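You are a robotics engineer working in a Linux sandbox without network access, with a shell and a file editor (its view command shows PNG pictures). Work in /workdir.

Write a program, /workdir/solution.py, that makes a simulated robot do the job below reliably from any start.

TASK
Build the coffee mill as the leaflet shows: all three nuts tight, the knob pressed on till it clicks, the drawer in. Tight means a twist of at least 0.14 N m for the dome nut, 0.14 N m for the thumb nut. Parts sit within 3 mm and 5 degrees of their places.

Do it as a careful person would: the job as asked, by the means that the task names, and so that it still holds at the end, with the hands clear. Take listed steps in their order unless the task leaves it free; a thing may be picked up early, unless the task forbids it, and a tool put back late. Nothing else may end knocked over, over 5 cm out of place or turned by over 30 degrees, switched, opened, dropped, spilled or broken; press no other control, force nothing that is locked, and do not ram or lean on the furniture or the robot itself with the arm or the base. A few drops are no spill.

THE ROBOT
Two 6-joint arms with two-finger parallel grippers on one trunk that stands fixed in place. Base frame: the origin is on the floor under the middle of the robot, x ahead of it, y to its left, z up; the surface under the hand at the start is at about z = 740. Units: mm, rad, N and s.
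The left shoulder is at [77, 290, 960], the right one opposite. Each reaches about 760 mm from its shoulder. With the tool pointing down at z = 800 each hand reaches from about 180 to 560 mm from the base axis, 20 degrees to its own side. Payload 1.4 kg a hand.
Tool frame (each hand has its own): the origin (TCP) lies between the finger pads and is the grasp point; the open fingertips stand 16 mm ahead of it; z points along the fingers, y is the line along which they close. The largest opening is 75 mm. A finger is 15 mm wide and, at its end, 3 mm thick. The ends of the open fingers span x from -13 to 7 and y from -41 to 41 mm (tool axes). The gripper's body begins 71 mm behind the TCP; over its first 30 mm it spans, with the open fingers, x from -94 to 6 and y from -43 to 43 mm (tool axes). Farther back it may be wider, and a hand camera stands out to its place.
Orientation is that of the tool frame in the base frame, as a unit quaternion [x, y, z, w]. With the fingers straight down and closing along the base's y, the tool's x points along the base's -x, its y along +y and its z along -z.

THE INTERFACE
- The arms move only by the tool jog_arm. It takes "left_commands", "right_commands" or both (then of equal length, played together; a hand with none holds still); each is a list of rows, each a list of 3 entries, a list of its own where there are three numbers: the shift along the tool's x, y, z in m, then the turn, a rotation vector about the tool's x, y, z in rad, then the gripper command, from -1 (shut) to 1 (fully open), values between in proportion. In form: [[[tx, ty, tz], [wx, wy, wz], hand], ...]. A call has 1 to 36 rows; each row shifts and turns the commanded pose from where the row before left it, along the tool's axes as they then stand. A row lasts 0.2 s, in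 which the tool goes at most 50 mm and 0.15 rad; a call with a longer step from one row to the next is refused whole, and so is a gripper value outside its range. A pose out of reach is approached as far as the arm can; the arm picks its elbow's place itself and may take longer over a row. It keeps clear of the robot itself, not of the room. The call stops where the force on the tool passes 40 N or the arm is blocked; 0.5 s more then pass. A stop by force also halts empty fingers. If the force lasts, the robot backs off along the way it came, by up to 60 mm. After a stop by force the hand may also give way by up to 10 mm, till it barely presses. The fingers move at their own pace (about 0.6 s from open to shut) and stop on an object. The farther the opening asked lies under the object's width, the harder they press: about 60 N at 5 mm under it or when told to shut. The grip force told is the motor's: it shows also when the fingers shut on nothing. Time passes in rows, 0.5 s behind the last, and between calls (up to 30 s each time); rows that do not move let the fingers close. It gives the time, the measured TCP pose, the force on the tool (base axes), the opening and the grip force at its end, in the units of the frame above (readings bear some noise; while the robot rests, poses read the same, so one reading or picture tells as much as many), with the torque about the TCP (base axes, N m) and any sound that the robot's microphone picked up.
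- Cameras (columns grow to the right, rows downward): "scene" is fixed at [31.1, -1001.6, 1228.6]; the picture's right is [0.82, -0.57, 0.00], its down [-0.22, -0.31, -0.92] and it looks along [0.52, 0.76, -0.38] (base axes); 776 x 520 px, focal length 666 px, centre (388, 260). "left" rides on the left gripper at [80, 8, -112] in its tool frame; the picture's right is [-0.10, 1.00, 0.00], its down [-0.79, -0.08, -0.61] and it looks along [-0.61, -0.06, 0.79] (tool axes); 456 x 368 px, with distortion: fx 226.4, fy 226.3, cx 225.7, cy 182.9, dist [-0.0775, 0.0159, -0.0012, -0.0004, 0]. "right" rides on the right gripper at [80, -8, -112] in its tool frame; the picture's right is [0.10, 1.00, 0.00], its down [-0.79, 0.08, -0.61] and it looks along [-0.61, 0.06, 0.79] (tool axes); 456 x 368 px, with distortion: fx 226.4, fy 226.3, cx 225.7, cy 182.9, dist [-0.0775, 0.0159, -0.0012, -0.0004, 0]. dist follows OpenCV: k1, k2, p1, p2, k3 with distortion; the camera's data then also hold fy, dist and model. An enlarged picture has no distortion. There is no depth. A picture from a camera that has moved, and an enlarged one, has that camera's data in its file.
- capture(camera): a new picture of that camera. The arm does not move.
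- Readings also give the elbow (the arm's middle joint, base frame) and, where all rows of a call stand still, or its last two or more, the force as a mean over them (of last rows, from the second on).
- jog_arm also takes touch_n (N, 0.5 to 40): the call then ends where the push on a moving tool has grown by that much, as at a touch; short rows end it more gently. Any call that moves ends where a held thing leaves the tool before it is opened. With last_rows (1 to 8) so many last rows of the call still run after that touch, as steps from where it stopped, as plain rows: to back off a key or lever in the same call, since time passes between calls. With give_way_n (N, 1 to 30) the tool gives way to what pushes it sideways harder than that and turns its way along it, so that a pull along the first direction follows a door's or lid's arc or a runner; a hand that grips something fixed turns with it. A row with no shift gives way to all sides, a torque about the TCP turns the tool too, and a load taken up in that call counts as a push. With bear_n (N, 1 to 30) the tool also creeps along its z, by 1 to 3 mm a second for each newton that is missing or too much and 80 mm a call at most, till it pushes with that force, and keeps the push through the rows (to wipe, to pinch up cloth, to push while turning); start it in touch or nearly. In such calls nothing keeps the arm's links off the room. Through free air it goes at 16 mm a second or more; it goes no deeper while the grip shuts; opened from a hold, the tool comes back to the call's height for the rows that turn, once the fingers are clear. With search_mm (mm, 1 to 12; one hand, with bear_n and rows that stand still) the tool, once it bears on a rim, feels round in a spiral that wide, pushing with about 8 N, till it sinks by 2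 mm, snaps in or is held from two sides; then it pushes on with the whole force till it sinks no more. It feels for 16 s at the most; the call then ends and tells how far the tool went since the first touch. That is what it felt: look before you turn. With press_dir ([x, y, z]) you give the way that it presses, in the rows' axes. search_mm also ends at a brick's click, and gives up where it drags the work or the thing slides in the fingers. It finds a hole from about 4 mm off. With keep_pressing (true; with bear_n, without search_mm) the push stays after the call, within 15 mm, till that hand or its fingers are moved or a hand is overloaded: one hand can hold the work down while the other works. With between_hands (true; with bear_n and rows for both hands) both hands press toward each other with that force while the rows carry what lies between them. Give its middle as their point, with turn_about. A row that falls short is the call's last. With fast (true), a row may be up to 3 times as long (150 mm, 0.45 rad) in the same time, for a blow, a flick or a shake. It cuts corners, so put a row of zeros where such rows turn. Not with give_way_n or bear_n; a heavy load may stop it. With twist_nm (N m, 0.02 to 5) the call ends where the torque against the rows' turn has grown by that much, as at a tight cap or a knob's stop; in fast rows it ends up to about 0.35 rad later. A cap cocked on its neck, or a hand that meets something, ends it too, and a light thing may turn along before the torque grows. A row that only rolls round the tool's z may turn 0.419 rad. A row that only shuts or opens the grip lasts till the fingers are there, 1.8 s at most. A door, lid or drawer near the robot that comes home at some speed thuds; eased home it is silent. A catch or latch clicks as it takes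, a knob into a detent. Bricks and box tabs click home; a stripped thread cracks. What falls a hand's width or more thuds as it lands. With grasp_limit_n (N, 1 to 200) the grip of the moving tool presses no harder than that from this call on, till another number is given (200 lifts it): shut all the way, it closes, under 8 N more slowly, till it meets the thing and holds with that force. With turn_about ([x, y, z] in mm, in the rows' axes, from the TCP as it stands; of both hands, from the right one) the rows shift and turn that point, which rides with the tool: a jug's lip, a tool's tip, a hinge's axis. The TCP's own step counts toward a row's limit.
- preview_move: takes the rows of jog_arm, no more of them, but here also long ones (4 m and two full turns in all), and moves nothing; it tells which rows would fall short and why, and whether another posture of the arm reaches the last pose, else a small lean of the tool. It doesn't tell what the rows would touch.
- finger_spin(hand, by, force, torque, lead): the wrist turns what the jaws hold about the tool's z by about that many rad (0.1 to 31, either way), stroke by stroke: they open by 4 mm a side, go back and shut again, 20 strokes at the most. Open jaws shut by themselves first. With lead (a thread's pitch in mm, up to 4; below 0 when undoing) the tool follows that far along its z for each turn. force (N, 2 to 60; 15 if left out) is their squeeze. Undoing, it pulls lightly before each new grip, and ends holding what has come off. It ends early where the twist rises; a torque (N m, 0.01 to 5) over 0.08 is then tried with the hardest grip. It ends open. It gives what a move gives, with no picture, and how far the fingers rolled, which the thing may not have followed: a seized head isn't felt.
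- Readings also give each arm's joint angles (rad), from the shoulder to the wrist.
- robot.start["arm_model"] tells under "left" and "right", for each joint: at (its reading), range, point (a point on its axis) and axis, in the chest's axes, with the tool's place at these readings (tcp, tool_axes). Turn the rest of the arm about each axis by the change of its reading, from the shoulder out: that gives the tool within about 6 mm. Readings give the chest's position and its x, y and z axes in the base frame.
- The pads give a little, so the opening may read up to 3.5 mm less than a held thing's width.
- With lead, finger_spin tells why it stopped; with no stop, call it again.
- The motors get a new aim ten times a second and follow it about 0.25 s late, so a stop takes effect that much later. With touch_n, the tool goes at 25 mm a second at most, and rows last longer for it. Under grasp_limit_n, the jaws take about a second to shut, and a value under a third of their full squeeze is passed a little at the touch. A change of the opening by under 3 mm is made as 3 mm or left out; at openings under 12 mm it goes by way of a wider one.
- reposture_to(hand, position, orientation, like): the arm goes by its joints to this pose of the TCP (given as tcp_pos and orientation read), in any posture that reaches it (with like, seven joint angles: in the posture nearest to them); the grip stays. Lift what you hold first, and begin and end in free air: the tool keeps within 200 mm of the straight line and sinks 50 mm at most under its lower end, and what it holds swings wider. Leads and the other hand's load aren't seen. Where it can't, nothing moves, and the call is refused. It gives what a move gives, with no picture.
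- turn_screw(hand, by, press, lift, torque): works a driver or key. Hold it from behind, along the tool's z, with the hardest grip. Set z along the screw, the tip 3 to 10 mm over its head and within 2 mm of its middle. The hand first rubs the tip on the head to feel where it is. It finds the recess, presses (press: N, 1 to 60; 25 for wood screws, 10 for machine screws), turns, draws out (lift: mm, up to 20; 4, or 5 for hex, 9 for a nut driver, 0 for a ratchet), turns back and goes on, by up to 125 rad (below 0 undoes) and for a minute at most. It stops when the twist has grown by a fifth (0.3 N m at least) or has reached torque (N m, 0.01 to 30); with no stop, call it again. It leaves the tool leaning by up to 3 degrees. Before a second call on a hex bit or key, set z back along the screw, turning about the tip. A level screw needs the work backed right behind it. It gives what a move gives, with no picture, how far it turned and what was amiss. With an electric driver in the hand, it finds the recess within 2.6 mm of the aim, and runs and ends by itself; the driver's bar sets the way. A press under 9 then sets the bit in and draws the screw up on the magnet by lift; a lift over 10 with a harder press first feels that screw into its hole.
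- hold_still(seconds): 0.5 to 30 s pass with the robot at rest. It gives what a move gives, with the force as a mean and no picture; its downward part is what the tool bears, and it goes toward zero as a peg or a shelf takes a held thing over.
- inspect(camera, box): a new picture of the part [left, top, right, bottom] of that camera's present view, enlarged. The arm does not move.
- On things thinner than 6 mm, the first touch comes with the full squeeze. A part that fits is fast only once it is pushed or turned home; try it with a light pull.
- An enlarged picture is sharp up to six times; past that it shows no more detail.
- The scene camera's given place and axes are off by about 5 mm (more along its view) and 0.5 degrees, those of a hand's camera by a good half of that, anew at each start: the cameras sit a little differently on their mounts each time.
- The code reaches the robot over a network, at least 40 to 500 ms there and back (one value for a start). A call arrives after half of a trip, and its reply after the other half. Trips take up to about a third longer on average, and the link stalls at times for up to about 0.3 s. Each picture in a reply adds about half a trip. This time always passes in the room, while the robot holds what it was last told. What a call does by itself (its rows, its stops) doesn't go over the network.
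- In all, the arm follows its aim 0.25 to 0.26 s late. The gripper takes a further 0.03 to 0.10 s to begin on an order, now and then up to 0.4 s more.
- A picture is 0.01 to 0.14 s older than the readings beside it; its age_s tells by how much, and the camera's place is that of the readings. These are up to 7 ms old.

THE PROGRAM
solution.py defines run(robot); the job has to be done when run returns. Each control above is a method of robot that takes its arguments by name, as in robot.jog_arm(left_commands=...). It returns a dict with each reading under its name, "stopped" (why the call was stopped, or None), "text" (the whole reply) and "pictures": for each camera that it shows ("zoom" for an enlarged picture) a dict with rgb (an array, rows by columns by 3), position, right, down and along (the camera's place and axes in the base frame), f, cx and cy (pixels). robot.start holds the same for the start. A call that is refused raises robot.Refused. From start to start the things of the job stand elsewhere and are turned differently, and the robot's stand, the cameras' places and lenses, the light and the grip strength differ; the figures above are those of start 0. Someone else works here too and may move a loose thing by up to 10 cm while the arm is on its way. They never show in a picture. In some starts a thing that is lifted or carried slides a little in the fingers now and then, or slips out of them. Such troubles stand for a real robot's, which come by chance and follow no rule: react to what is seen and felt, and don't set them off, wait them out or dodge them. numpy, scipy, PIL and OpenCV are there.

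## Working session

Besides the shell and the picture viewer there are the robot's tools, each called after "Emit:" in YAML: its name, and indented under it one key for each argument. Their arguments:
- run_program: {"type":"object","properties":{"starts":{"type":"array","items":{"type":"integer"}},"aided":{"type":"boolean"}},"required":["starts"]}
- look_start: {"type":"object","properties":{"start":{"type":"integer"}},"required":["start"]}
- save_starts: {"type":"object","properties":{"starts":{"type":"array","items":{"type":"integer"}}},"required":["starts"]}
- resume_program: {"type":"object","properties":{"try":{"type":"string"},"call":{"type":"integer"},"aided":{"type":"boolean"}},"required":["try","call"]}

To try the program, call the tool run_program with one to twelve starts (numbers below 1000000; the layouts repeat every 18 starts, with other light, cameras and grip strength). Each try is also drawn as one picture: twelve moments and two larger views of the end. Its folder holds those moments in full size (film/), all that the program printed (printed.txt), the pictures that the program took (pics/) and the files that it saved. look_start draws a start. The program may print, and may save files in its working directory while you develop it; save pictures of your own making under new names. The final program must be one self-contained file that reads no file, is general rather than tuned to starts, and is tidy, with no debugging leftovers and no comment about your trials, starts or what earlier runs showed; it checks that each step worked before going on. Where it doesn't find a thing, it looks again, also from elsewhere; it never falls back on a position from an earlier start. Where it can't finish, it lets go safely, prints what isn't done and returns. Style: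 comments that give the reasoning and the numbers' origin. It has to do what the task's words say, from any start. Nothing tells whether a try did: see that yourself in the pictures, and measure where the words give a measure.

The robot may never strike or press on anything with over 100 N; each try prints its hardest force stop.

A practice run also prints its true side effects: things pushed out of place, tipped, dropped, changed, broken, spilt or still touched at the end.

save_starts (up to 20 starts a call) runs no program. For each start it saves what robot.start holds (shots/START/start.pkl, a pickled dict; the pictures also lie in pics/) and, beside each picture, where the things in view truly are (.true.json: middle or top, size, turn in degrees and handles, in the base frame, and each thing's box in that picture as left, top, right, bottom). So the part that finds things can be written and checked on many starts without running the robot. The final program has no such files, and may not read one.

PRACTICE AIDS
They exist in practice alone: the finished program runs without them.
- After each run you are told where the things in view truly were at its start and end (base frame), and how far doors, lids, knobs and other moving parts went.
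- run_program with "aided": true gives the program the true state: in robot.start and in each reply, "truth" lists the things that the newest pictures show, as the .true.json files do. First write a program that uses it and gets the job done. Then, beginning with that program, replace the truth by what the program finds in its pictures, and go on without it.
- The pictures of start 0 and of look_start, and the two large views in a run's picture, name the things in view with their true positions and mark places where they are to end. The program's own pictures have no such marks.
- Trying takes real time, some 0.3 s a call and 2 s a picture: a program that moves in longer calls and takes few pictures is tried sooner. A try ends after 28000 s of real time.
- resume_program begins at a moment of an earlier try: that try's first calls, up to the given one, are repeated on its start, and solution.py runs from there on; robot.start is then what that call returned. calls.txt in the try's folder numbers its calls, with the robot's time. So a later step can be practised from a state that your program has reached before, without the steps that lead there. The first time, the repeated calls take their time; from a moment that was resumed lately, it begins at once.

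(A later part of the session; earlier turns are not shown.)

View /workdir/runs/002_start0/pics/001_zoom.png

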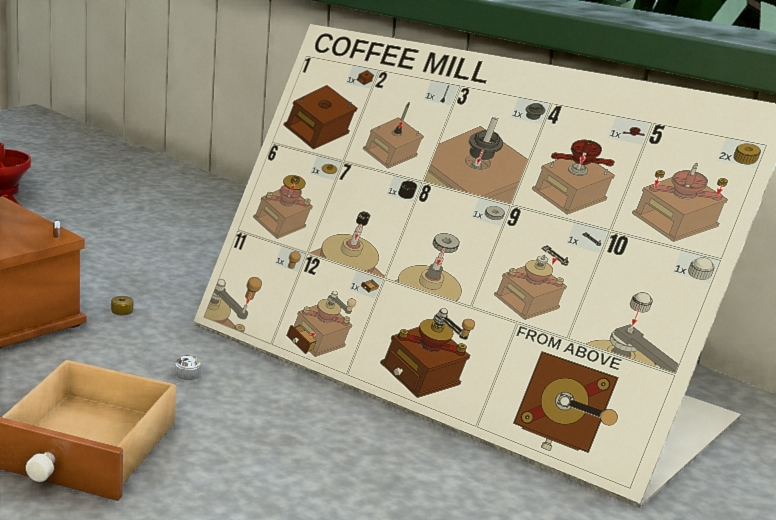

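View /workdir/runs/002_start0/pics/002_zoom.png

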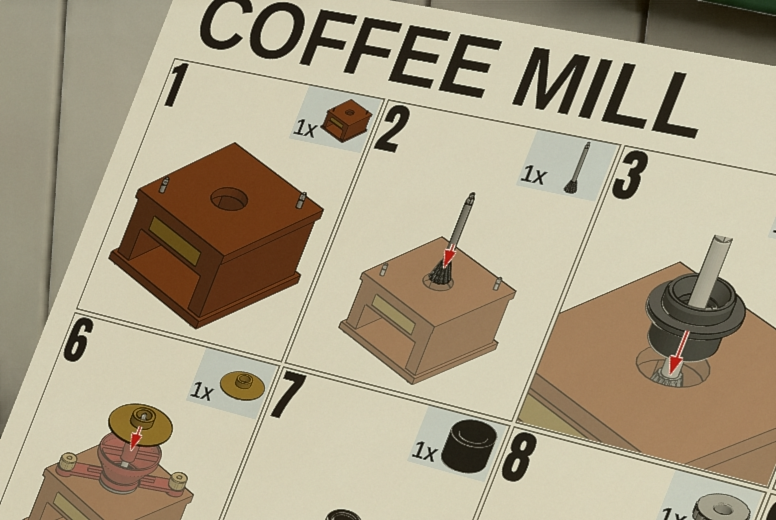

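View /workdir/runs/002_start0/pics/003_zoom.png

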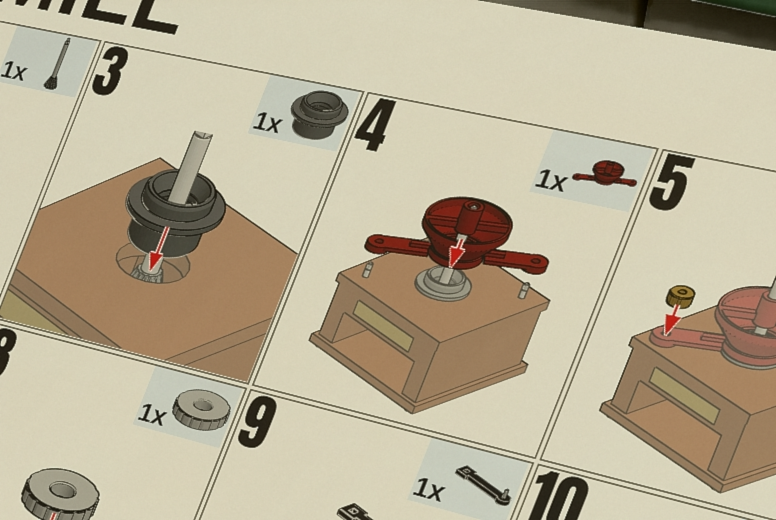

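View /workdir/runs/002_start0/pics/005_zoom.png

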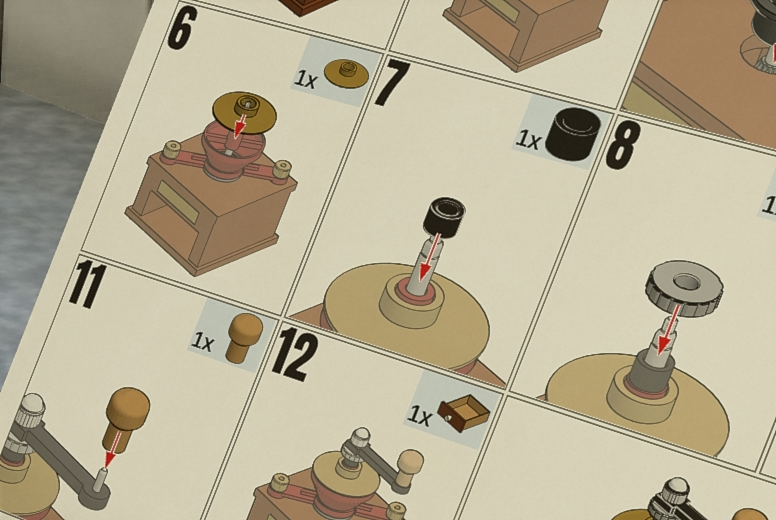

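View /workdir/runs/002_start0/pics/006_zoom.png

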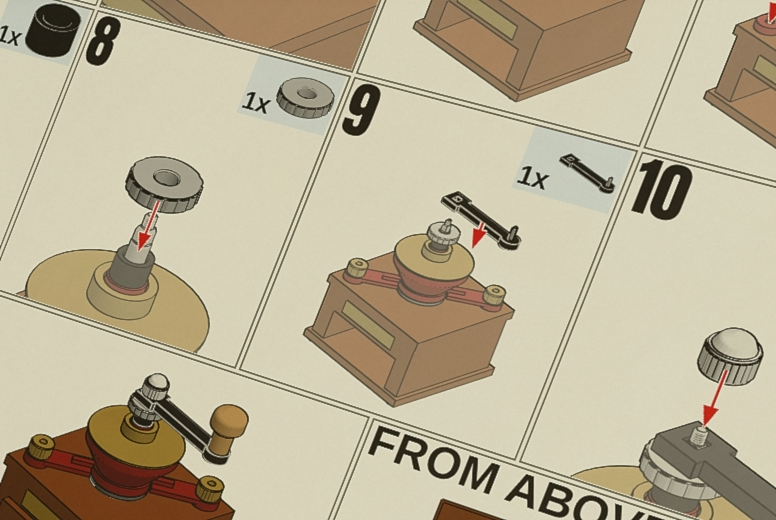

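View /workdir/runs/002_start0/pics/008_zoom.png

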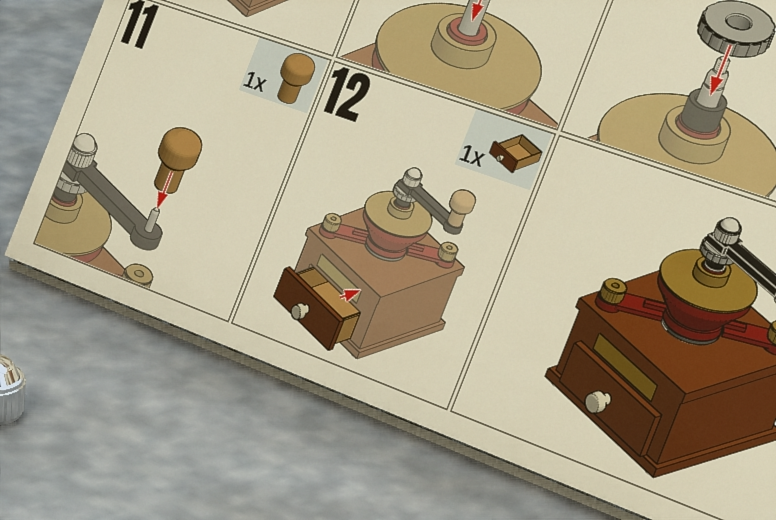

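View /workdir/runs/002_start0/pics/010_zoom.png

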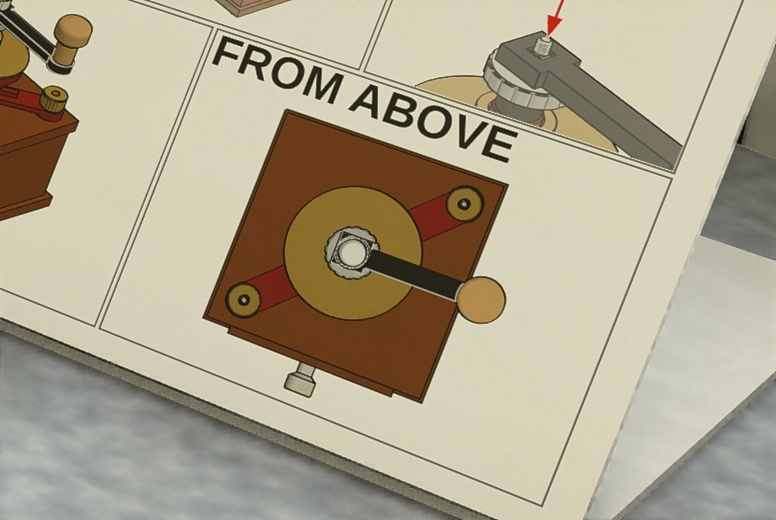

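View /workdir/runs/002_start0/film.png

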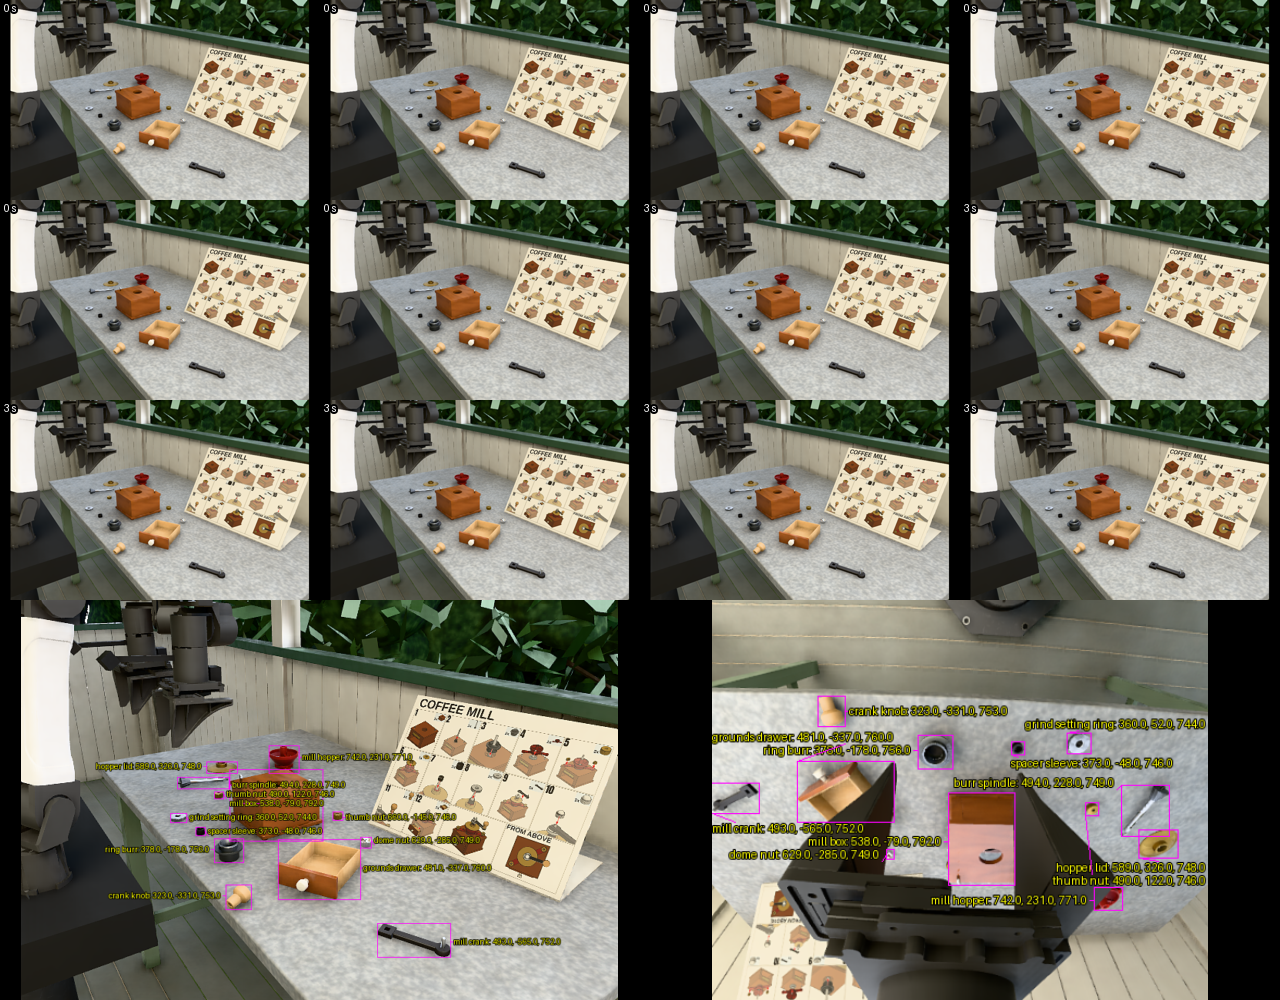

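```bash
cd /workdir; cat > /tmp/a.py <<'E'
import pickle, json, numpy as np
from PIL import Image
for s in range(18):
    d=pickle.load(open(f'shots/{s}/start.pkl','rb'))
    T={}
    for c in ['scene','left','right']:
        for t in json.load(open(f'shots/{s}/pics/000_{c}.true.json'))['things']:
            T[(t['name'],tuple(t['centre']))]=t
    p=d['pictures']['scene']
    print(s,'cam',p['position'],p['along'],p['f'],p['rgb'].shape,'L',d['left_tcp_pos'],'R',d['right_tcp_pos'],d['chest position'])
    print('    '+'; '.join(f"{k[0].split()[-1]} {int(k[1][0])},{int(k[1][1])},{int(k[1][2])} y{int(t['yaw'])} t{t['tilt']}" for k,t in sorted(T.items())))
    if s in (0,1,2,3): print('   ',{k[0]:t['size'] for k,t in T.items()})
for k in range(2):
    im=Image.new('RGB',(3*620,3*415))
    for i in range(9):
        im.paste(Image.open(f'shots/{k*9+i}/pics/000_scene.png').resize((620,415)),((i%3)*620,(i//3)*415))
    im.save(f'/tmp/m{k}.png')
E
python3 /tmp/a.py
```

```text
0 cam [   31.1 -1001.6  1228.6] [ 0.5234  0.7619 -0.3815] 666.2 (520, 776, 3) L [304.1, 131.2, 995.2] R [296.0, -148.1, 994.0] [0.0, -0.1, 960.0]
    spindle 494,228,749 y84 t95; knob 323,-331,753 y-163 t76; nut 629,-285,749 y-88 t0; ring 360,52,744 y-106 t0; drawer 481,-337,760 y-61 t0; lid 589,326,748 y-144 t0; box 538,-79,792 y91 t0; crank 493,-565,752 y-64 t0; hopper 742,231,771 y-108 t0; burr 378,-178,756 y-130 t0; sleeve 373,-48,746 y115 t0; nut 490,122,746 y54 t0; nut 660,-145,746 y-100 t0
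    {'mill box': [150.0, 150.0, 104.0], 'burr spindle': [30.0, 30.0, 135.0], 'ring burr': [54.0, 54.0, 33.0], 'mill hopper': [177.0, 85.0, 63.0], 'hopper lid': [88.0, 88.0, 16.0], 'spacer sleeve': [18.0, 18.0, 12.0], 'grind setting ring': [33.0, 32.0, 8.0], 'mill crank': [107.0, 22.0, 24.0], 'grounds drawer': [112.0, 144.0, 41.0], 'thumb nut': [21.0, 21.0, 12.0], 'dome nut': [21.0, 21.0, 18.0], 'crank knob': [30.0, 30.0, 39.0]}
1 cam [  64.2  688.2 1482.1] [ 0.472  -0.6052 -0.6411] 664.9 (520, 776, 3) L [307.0, 130.1, 994.8] R [246.0, -114.9, 1030.1] [0.1, -0.0, 960.2]
    spindle 387,232,757 y174 t88; knob 418,-302,753 y-140 t76; nut 323,257,749 y168 t0; ring 404,112,744 y-22 t0; drawer 580,-285,760 y115 t0; lid 396,307,748 y93 t0; box 564,16,792 y126 t0; crank 377,-13,752 y-73 t0; hopper 507,298,771 y94 t0; burr 680,296,756 y-148 t0; sleeve 337,85,746 y-79 t0; nut 298,-99,746 y-35 t0; nut 400,-155,746 y-82 t0
    {'mill box': [150.0, 150.0, 104.0], 'burr spindle': [30.0, 30.0, 135.0], 'ring burr': [54.0, 54.0, 33.0], 'mill hopper': [177.0, 85.0, 63.0], 'hopper lid': [88.0, 88.0, 16.0], 'spacer sleeve': [18.0, 18.0, 12.0], 'grind setting ring': [33.0, 32.0, 8.0], 'mill crank': [107.0, 22.0, 24.0], 'grounds drawer': [112.0, 144.0, 41.0], 'thumb nut': [21.0, 21.0, 12.0], 'dome nut': [21.0, 21.0, 18.0], 'crank knob': [30.0, 30.0, 39.0]}
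2 cam [ 189.4 -124.6 1861. ] [ 0.3366  0.0729 -0.9388] 663.4 (520, 776, 3) L [331.5, 220.5, 994.4] R [294.3, -406.9, 991.7] [0.0, 0.1, 959.8]
    spindle 350,292,749 y-92 t95; knob 405,85,753 y123 t76; nut 409,188,749 y125 t0; ring 475,153,744 y-32 t0; drawer 530,-181,760 y-160 t0; lid 354,407,748 y-41 t0; box 601,15,792 y105 t0; crank 414,-347,752 y-112 t0; hopper 741,306,771 y90 t0; burr 380,-67,756 y-103 t0; sleeve 363,238,746 y-30 t0; nut 444,-62,746 y-41 t0; nut 551,297,746 y-124 t0
    {'mill box': [150.0, 150.0, 104.0], 'burr spindle': [30.0, 30.0, 135.0], 'ring burr': [54.0, 54.0, 33.0], 'mill hopper': [177.0, 85.0, 63.0], 'hopper lid': [88.0, 88.0, 16.0], 'spacer sleeve': [18.0, 18.0, 12.0], 'grind setting ring': [33.0, 32.0, 8.0], 'mill crank': [107.0, 22.0, 24.0], 'grounds drawer': [112.0, 144.0, 41.0], 'thumb nut': [21.0, 21.0, 12.0], 'dome nut': [21.0, 21.0, 18.0], 'crank knob': [30.0, 30.0, 39.0]}
3 cam [ 431.1 -864.5 1478.9] [ 0.1282  0.7289 -0.6725] 516.3 (520, 776, 3) L [266.7, 452.6, 1012.3] R [259.0, -471.6, 991.3] [0.1, -0.0, 960.2]
    spindle 415,35,749 y-86 t95; knob 397,-347,753 y81 t76; nut 363,158,749 y-70 t0; ring 447,160,744 y13 t0; drawer 545,-437,760 y40 t0; lid 406,348,748 y20 t0; box 627,1,792 y-88 t0; crank 656,-220,752 y-133 t0; hopper 573,309,771 y-140 t0; burr 532,154,756 y102 t0; sleeve 460,-94,746 y-104 t0; nut 459,-244,746 y-88 t0; nut 534,-142,746 y110 t0
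    {'mill box': [150.0, 150.0, 104.0], 'burr spindle': [30.0, 30.0, 135.0], 'ring burr': [54.0, 54.0, 33.0], 'mill hopper': [177.0, 85.0, 63.0], 'hopper lid': [88.0, 88.0, 16.0], 'spacer sleeve': [18.0, 18.0, 12.0], 'grind setting ring': [33.0, 32.0, 8.0], 'mill crank': [107.0, 22.0, 24.0], 'grounds drawer': [112.0, 144.0, 41.0], 'thumb nut': [21.0, 21.0, 12.0], 'dome nut': [21.0, 21.0, 18.0], 'crank knob': [30.0, 30.0, 39.0]}
4 cam [  -29.  -1201.   1341.7] [ 0.4061  0.8536 -0.3263] 714.3 (520, 776, 3) L [288.6, 271.1, 993.4] R [267.5, -35.3, 995.2] [-0.1, 0.1, 960.2]
    spindle 244,343,749 y170 t95; knob 319,-4,753 y34 t76; nut 404,-6,749 y144 t0; ring 361,269,744 y-31 t0; drawer 516,-74,760 y-81 t0; lid 402,364,748 y-83 t0; box 602,110,792 y65 t0; crank 313,-201,752 y-25 t0; hopper 619,350,771 y17 t0; burr 350,-82,756 y112 t0; sleeve 290,194,746 y2 t0; nut 265,77,746 y8 t0; nut 451,44,746 y125 t0
5 cam [ 279.5  536.7 1696.6] [ 0.1642 -0.5899 -0.7906] 638.0 (520, 776, 3) L [280.2, 430.4, 993.9] R [327.2, -219.8, 994.5] [0.2, 0.1, 959.9]
    spindle 655,116,755 y-49 t90; knob 434,-481,753 y-120 t76; nut 306,-284,749 y173 t0; ring 395,-36,744 y-136 t0; drawer 563,-231,760 y131 t0; lid 364,291,748 y32 t0; box 617,-1,792 y-180 t0; crank 329,-162,752 y162 t0; hopper 547,241,771 y-164 t0; burr 436,88,756 y151 t0; sleeve 402,191,746 y-78 t0; nut 328,-399,746 y31 t0; nut 423,-150,746 y77 t0
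6 cam [   7.4 -701.8 1443.8] [ 0.4651  0.6665 -0.5826] 658.6 (520, 776, 3) L [243.2, 484.4, 991.3] R [312.7, -114.9, 993.8] [-0.0, 0.1, 960.2]
    spindle 316,93,749 y-137 t95; knob 395,-75,753 y52 t76; nut 397,1,749 y-4 t0; ring 307,-98,744 y-16 t0; drawer 539,-320,760 y-75 t0; lid 494,268,748 y110 t0; box 532,50,792 y-92 t0; crank 334,147,752 y161 t0; hopper 441,495,771 y-122 t0; burr 715,191,756 y24 t0; nut 285,-24,746 y53 t0; nut 595,-78,746 y-168 t0
7 cam [  85.2  853.4 1558.1] [ 0.376  -0.612  -0.6958] 575.0 (520, 776, 3) L [315.6, 237.9, 993.5] R [263.5, -71.1, 994.2] [0.1, -0.2, 959.9]
    spindle 321,416,749 y124 t95; knob 389,-268,753 y171 t76; nut 302,-209,749 y65 t0; ring 374,-39,744 y65 t0; drawer 569,-87,760 y-93 t0; lid 363,526,748 y166 t0; box 542,114,792 y-156 t0; crank 412,-155,752 y141 t0; hopper 566,450,771 y81 t0; burr 317,269,756 y11 t0; sleeve 488,302,746 y36 t0; nut 337,132,746 y69 t0; nut 382,119,746 y59 t0
8 cam [   31.1 -1111.1  1658.2] [ 0.39    0.6984 -0.6001] 714.3 (520, 776, 3) L [258.5, 91.8, 995.1] R [292.6, -157.0, 1028.0] [0.0, 0.0, 960.2]
    spindle 677,122,749 y-51 t95; knob 451,-263,753 y-8 t76; nut 373,-227,749 y-163 t0; ring 626,24,744 y127 t0; drawer 511,-454,760 y-61 t0; lid 506,116,748 y-93 t0; box 523,-102,792 y-94 t0; crank 316,-266,752 y75 t0; hopper 630,299,771 y-81 t0; burr 318,-104,756 y34 t0; sleeve 317,21,746 y52 t0; nut 384,120,746 y-173 t0; nut 424,10,746 y-73 t0
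9 cam [ 223.3 -694.6 2059.2] [ 0.2774  0.4666 -0.8399] 660.3 (520, 776, 3) L [248.6, 481.7, 993.0] R [257.1, -88.1, 994.6] [-0.1, 0.0, 960.0]
    spindle 745,171,749 y121 t95; knob 408,-351,753 y46 t76; nut 370,-24,749 y-156 t0; ring 453,20,744 y29 t0; drawer 569,-205,760 y28 t0; lid 407,436,748 y-27 t0; box 644,21,792 y60 t0; crank 383,-221,752 y130 t0; hopper 686,459,771 y18 t0; burr 629,277,756 y-1 t0; sleeve 517,371,746 y-56 t0; nut 536,275,746 y48 t0; nut 539,160,746 y-68 t0
10 cam [  93.9 -847.2 1457.9] [ 0.3809  0.6878 -0.6179] 644.3 (520, 776, 3) L [309.2, 118.2, 995.0] R [318.2, -233.2, 993.9] [-0.0, 0.2, 959.9]
    spindle 516,275,749 y-142 t95; knob 642,-372,753 y11 t76; nut 337,-272,749 y-149 t0; ring 451,-124,744 y-109 t0; drawer 514,-289,760 y-94 t0; lid 480,90,748 y-8 t0; box 579,-114,792 y-174 t0; crank 453,-441,752 y-114 t0; hopper 689,303,771 y132 t0; burr 363,195,756 y38 t0; sleeve 376,-207,746 y8 t0; nut 353,-414,746 y137 t0; nut 374,0,746 y28 t0
11 cam [-506.   666.6 1704. ] [ 0.7049 -0.3916 -0.5914] 714.3 (520, 776, 3) L [291.4, 163.2, 994.5] R [289.6, -421.1, 992.9] [0.1, -0.1, 960.0]
    spindle 760,137,749 y113 t95; knob 505,-116,753 y118 t76; nut 361,112,749 y3 t0; ring 310,223,744 y-52 t0; drawer 494,-323,760 y-3 t0; lid 358,327,748 y13 t0; box 581,56,792 y13 t0; crank 351,-244,752 y-96 t0; hopper 524,422,771 y80 t0; burr 430,56,756 y-103 t0; sleeve 382,-131,746 y-79 t0; nut 290,-93,746 y135 t0; nut 523,269,746 y-81 t0
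12 cam [  86.6  975.7 1270.9] [ 0.4016 -0.826  -0.3954] 707.6 (520, 776, 3) L [273.0, 191.2, 1031.2] R [267.9, -40.2, 994.8] [0.1, 0.1, 960.1]
    spindle 314,52,749 y-89 t95; knob 293,-7,753 y-63 t76; nut 319,-311,749 y-150 t0; ring 516,135,744 y-162 t0; drawer 443,-254,760 y79 t0; lid 344,369,748 y48 t0; box 552,-41,792 y14 t0; crank 230,-144,752 y-69 t0; hopper 548,456,771 y-99 t0; burr 383,237,756 y90 t0; sleeve 290,153,746 y-62 t0; nut 401,125,746 y65 t0; nut 481,260,746 y37 t0
13 cam [ 318.8 -924.9 1219. ] [ 0.1401  0.9053 -0.4009] 623.0 (520, 776, 3) L [300.9, 140.8, 995.2] R [307.0, -125.1, 994.3] [0.1, 0.1, 959.9]
    spindle 357,-178,749 y141 t95; knob 328,-394,753 y-146 t76; nut 578,-150,749 y67 t0; ring 389,-6,744 y74 t0; drawer 493,-358,760 y-137 t0; lid 436,153,748 y-4 t0; box 568,-30,792 y-101 t0; crank 244,-203,752 y51 t0; hopper 661,186,771 y178 t0; burr 431,400,756 y-162 t0; sleeve 339,-6,746 y-1 t0; nut 275,138,746 y-47 t0; nut 440,-212,746 y-87 t0
14 cam [  19.2 -742.1 2003.9] [ 0.3568  0.5001 -0.7891] 714.3 (520, 776, 3) L [334.4, 256.9, 1020.5] R [282.7, -426.0, 991.7] [-0.0, -0.1, 959.8]
    spindle 488,178,749 y119 t95; knob 482,-422,753 y96 t76; nut 368,255,749 y99 t0; ring 479,309,744 y-85 t0; drawer 596,-187,760 y-91 t0; lid 387,351,748 y-26 t0; box 669,71,792 y-83 t0; crank 622,-372,752 y96 t0; hopper 764,335,771 y-33 t0; burr 464,37,756 y33 t0; sleeve 421,262,746 y-163 t0; nut 390,200,746 y-144 t0; nut 458,-112,746 y169 t0
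15 cam [ 367.2 -868.  1434.6] [ 0.1781  0.7821 -0.5971] 582.9 (520, 776, 3) L [253.6, 472.0, 1024.3] R [256.3, -86.4, 994.8] [-0.2, -0.1, 960.0]
    spindle 397,237,749 y-6 t95; knob 358,-385,753 y175 t76; nut 431,-329,749 y98 t0; ring 565,-14,744 y105 t0; drawer 488,-198,760 y103 t0; lid 534,390,748 y84 t0; box 683,60,792 y84 t0; crank 554,-382,752 y-73 t0; hopper 724,357,771 y18 t0; burr 568,250,756 y-41 t0; sleeve 360,145,746 y9 t0; nut 417,116,746 y-135 t0; nut 511,69,746 y138 t0
16 cam [ 101.   -15.4 1891.2] [ 0.3292  0.0883 -0.9401] 608.2 (520, 776, 3) L [214.3, 509.1, 990.6] R [267.6, -31.4, 995.2] [-0.1, 0.2, 959.9]
    spindle 483,558,749 y94 t95; knob 300,-110,753 y169 t76; nut 480,262,749 y-174 t0; ring 334,155,744 y67 t0; drawer 446,-158,760 y29 t0; lid 330,482,748 y140 t0; box 577,100,792 y33 t0; crank 353,345,752 y75 t0; hopper 676,346,771 y-88 t0; burr 457,369,756 y1 t0; sleeve 273,278,746 y26 t0; nut 366,47,746 y96 t0; nut 416,167,746 y137 t0
17 cam [ 247.9  973.9 1176.4] [ 0.3321 -0.8537 -0.4011] 679.0 (520, 776, 3) L [330.5, 256.0, 993.6] R [268.9, -37.2, 994.0] [0.0, -0.0, 960.0]
    spindle 412,286,749 y142 t95; knob 346,-250,753 y171 t76; nut 319,-6,749 y-94 t0; ring 699,118,744 y-44 t0; drawer 523,-197,760 y-98 t0; lid 393,457,748 y-2 t0; box 527,75,792 y-86 t0; crank 373,125,752 y-141 t0; hopper 579,451,771 y147 t0; burr 353,-77,756 y83 t0; sleeve 683,302,746 y-149 t0; nut 498,234,746 y88 t0; nut 612,202,746 y149 t0
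```

View /tmp/m0.png

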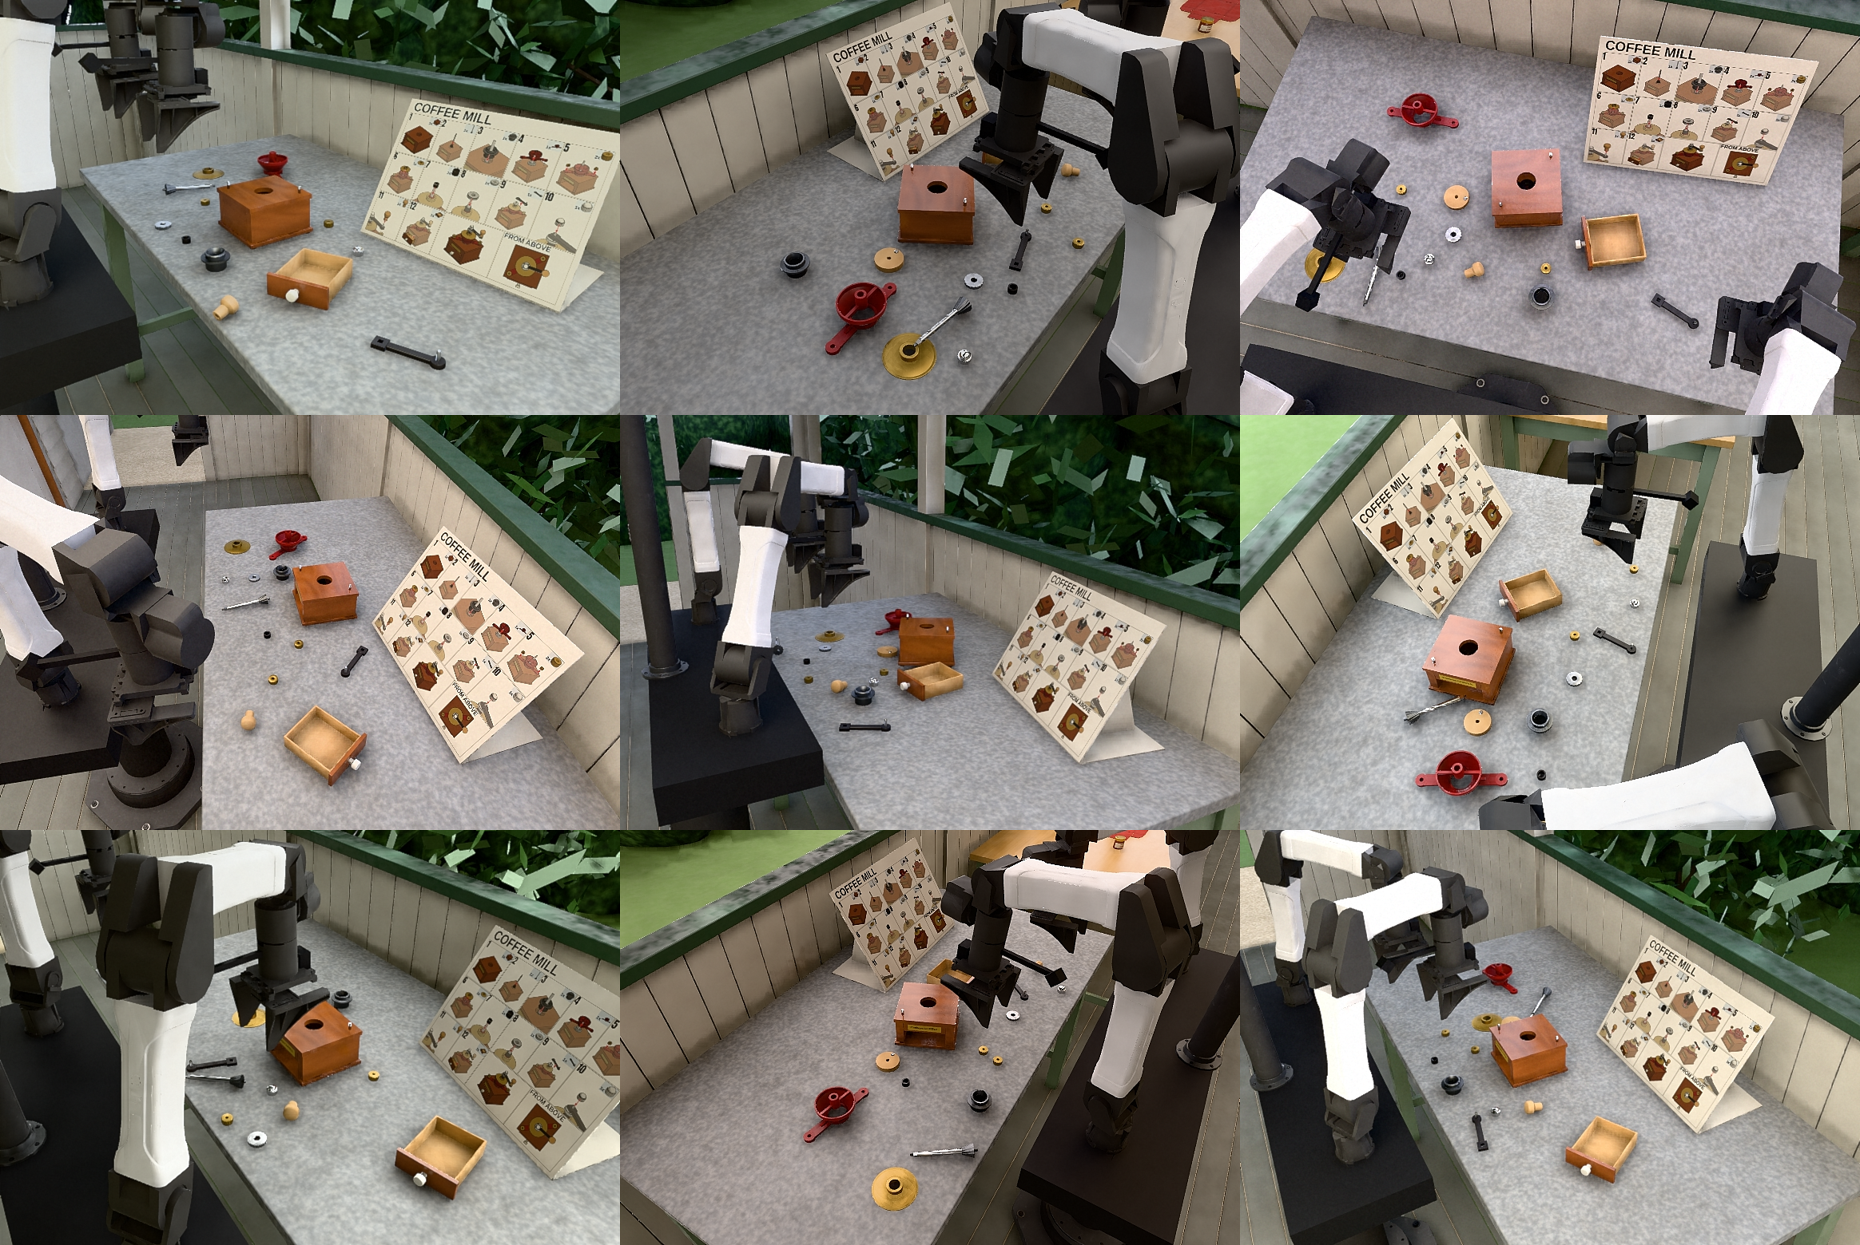

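View /tmp/m1.png

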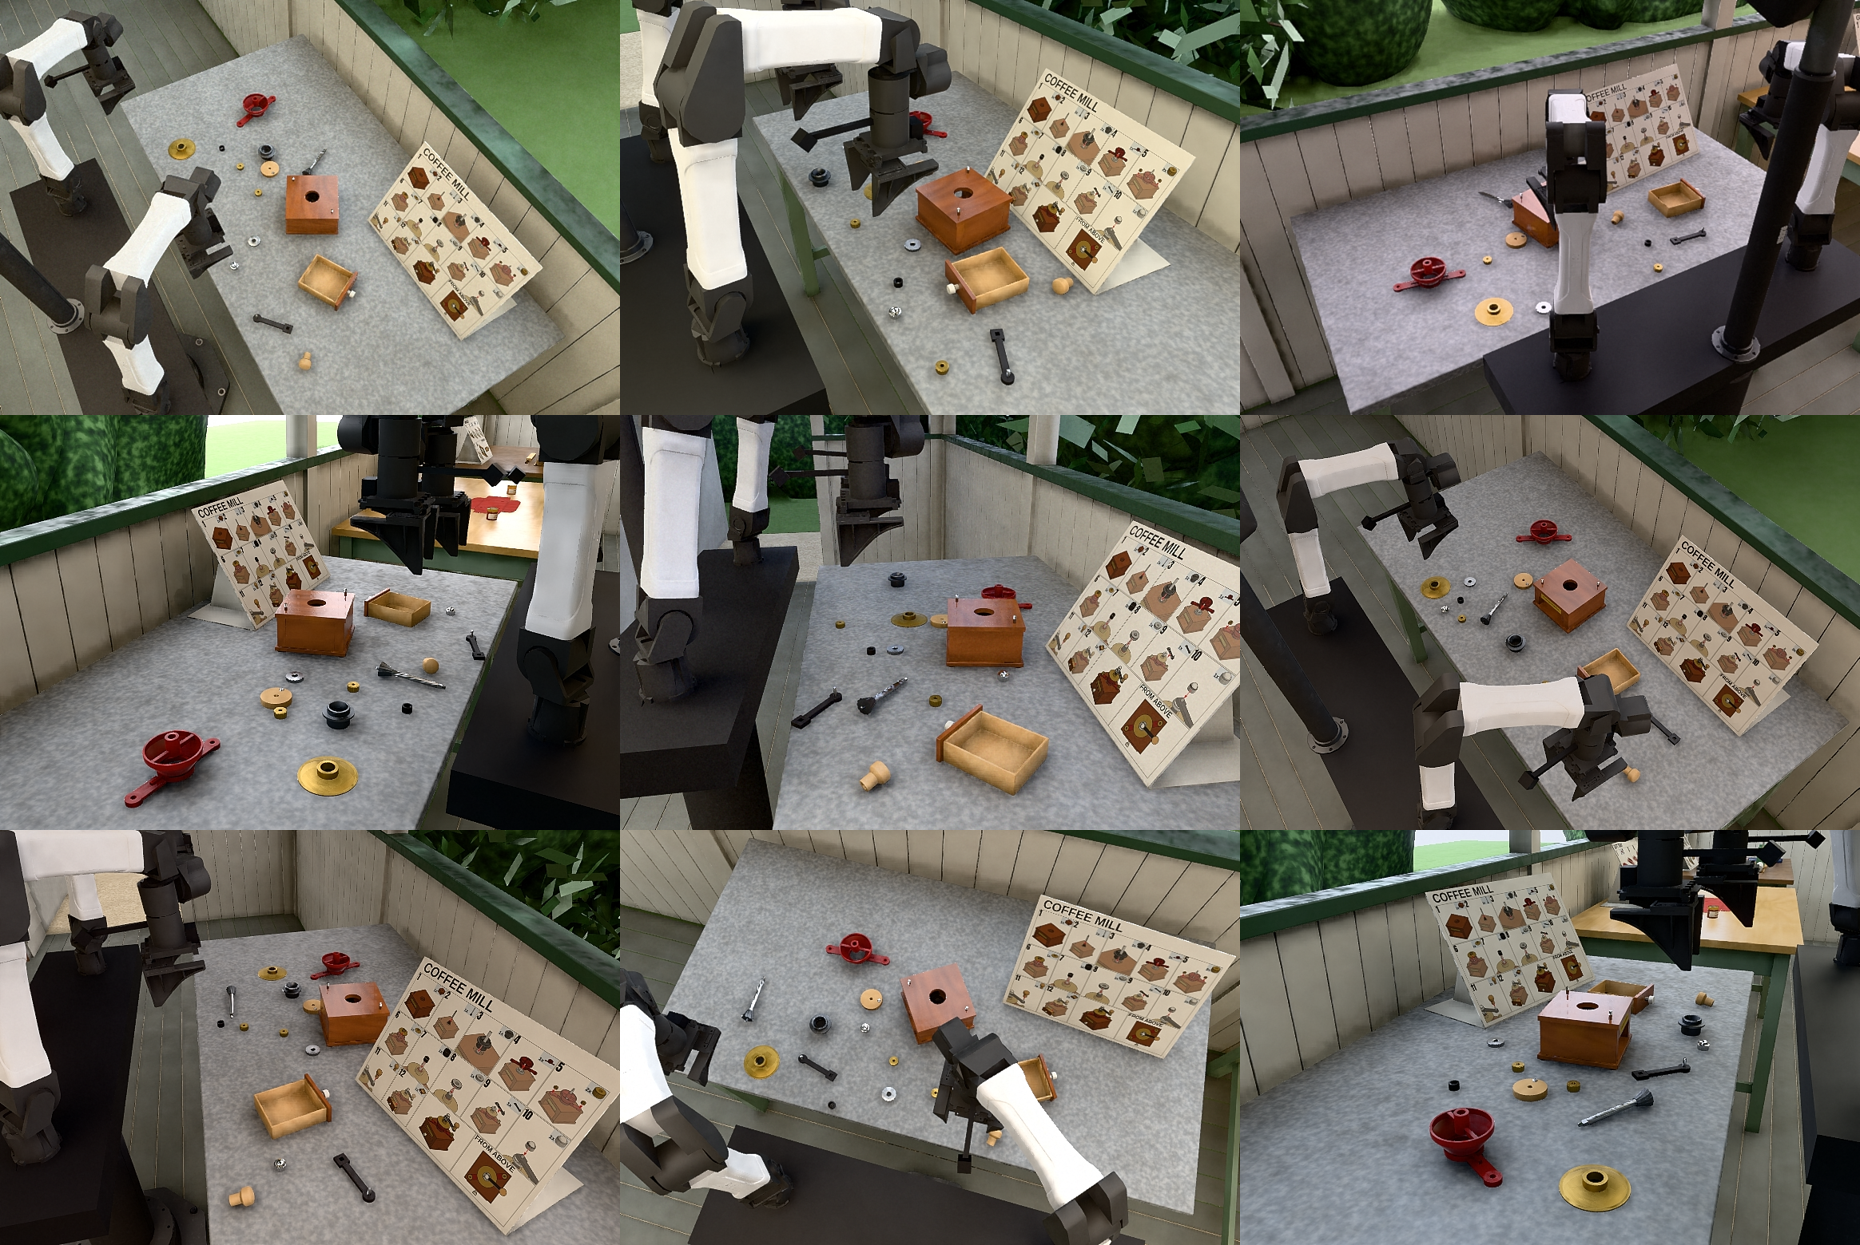

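```bash
cd /workdir; cat > solution.py <<'E'
import numpy as np, time
from PIL import Image
def run(robot):
    s=robot.start
    c=s['pictures']['scene']
    print({k:v for k,v in c.items() if k!='rgb'})
    def proj(p):
        d=np.array(p)-c['position']
        z=d@c['along']
        return c['cx']+c['f']*(d@c['right'])/z, c['cy']+c['f']*(d@c['down'])/z, z
    tiles=[]
    for t in s['truth']:
        u,v,z=proj(t['centre'])
        h=max(43,0.6*max(t['size'])*c['f']/z*(1.25 if 'box' in t['name'] else 1))
        b=[max(0,u-h),max(0,v-h),min(776,u+h),min(520,v+h)]
        try:
            t0=time.time()
            r=robot.inspect(camera='scene',box=[int(x) for x in b])
            print(t['name'],r['text'],time.time()-t0)
        except Exception as e: print(t['name'],e)
    t0=time.time()
    r=robot.jog_arm(left_commands=[[[0,0,-0.01],[0,0,0],1]]*2)
    print(time.time()-t0,r['text'],list(r['pictures']))
E
```

```text
(no output)
```

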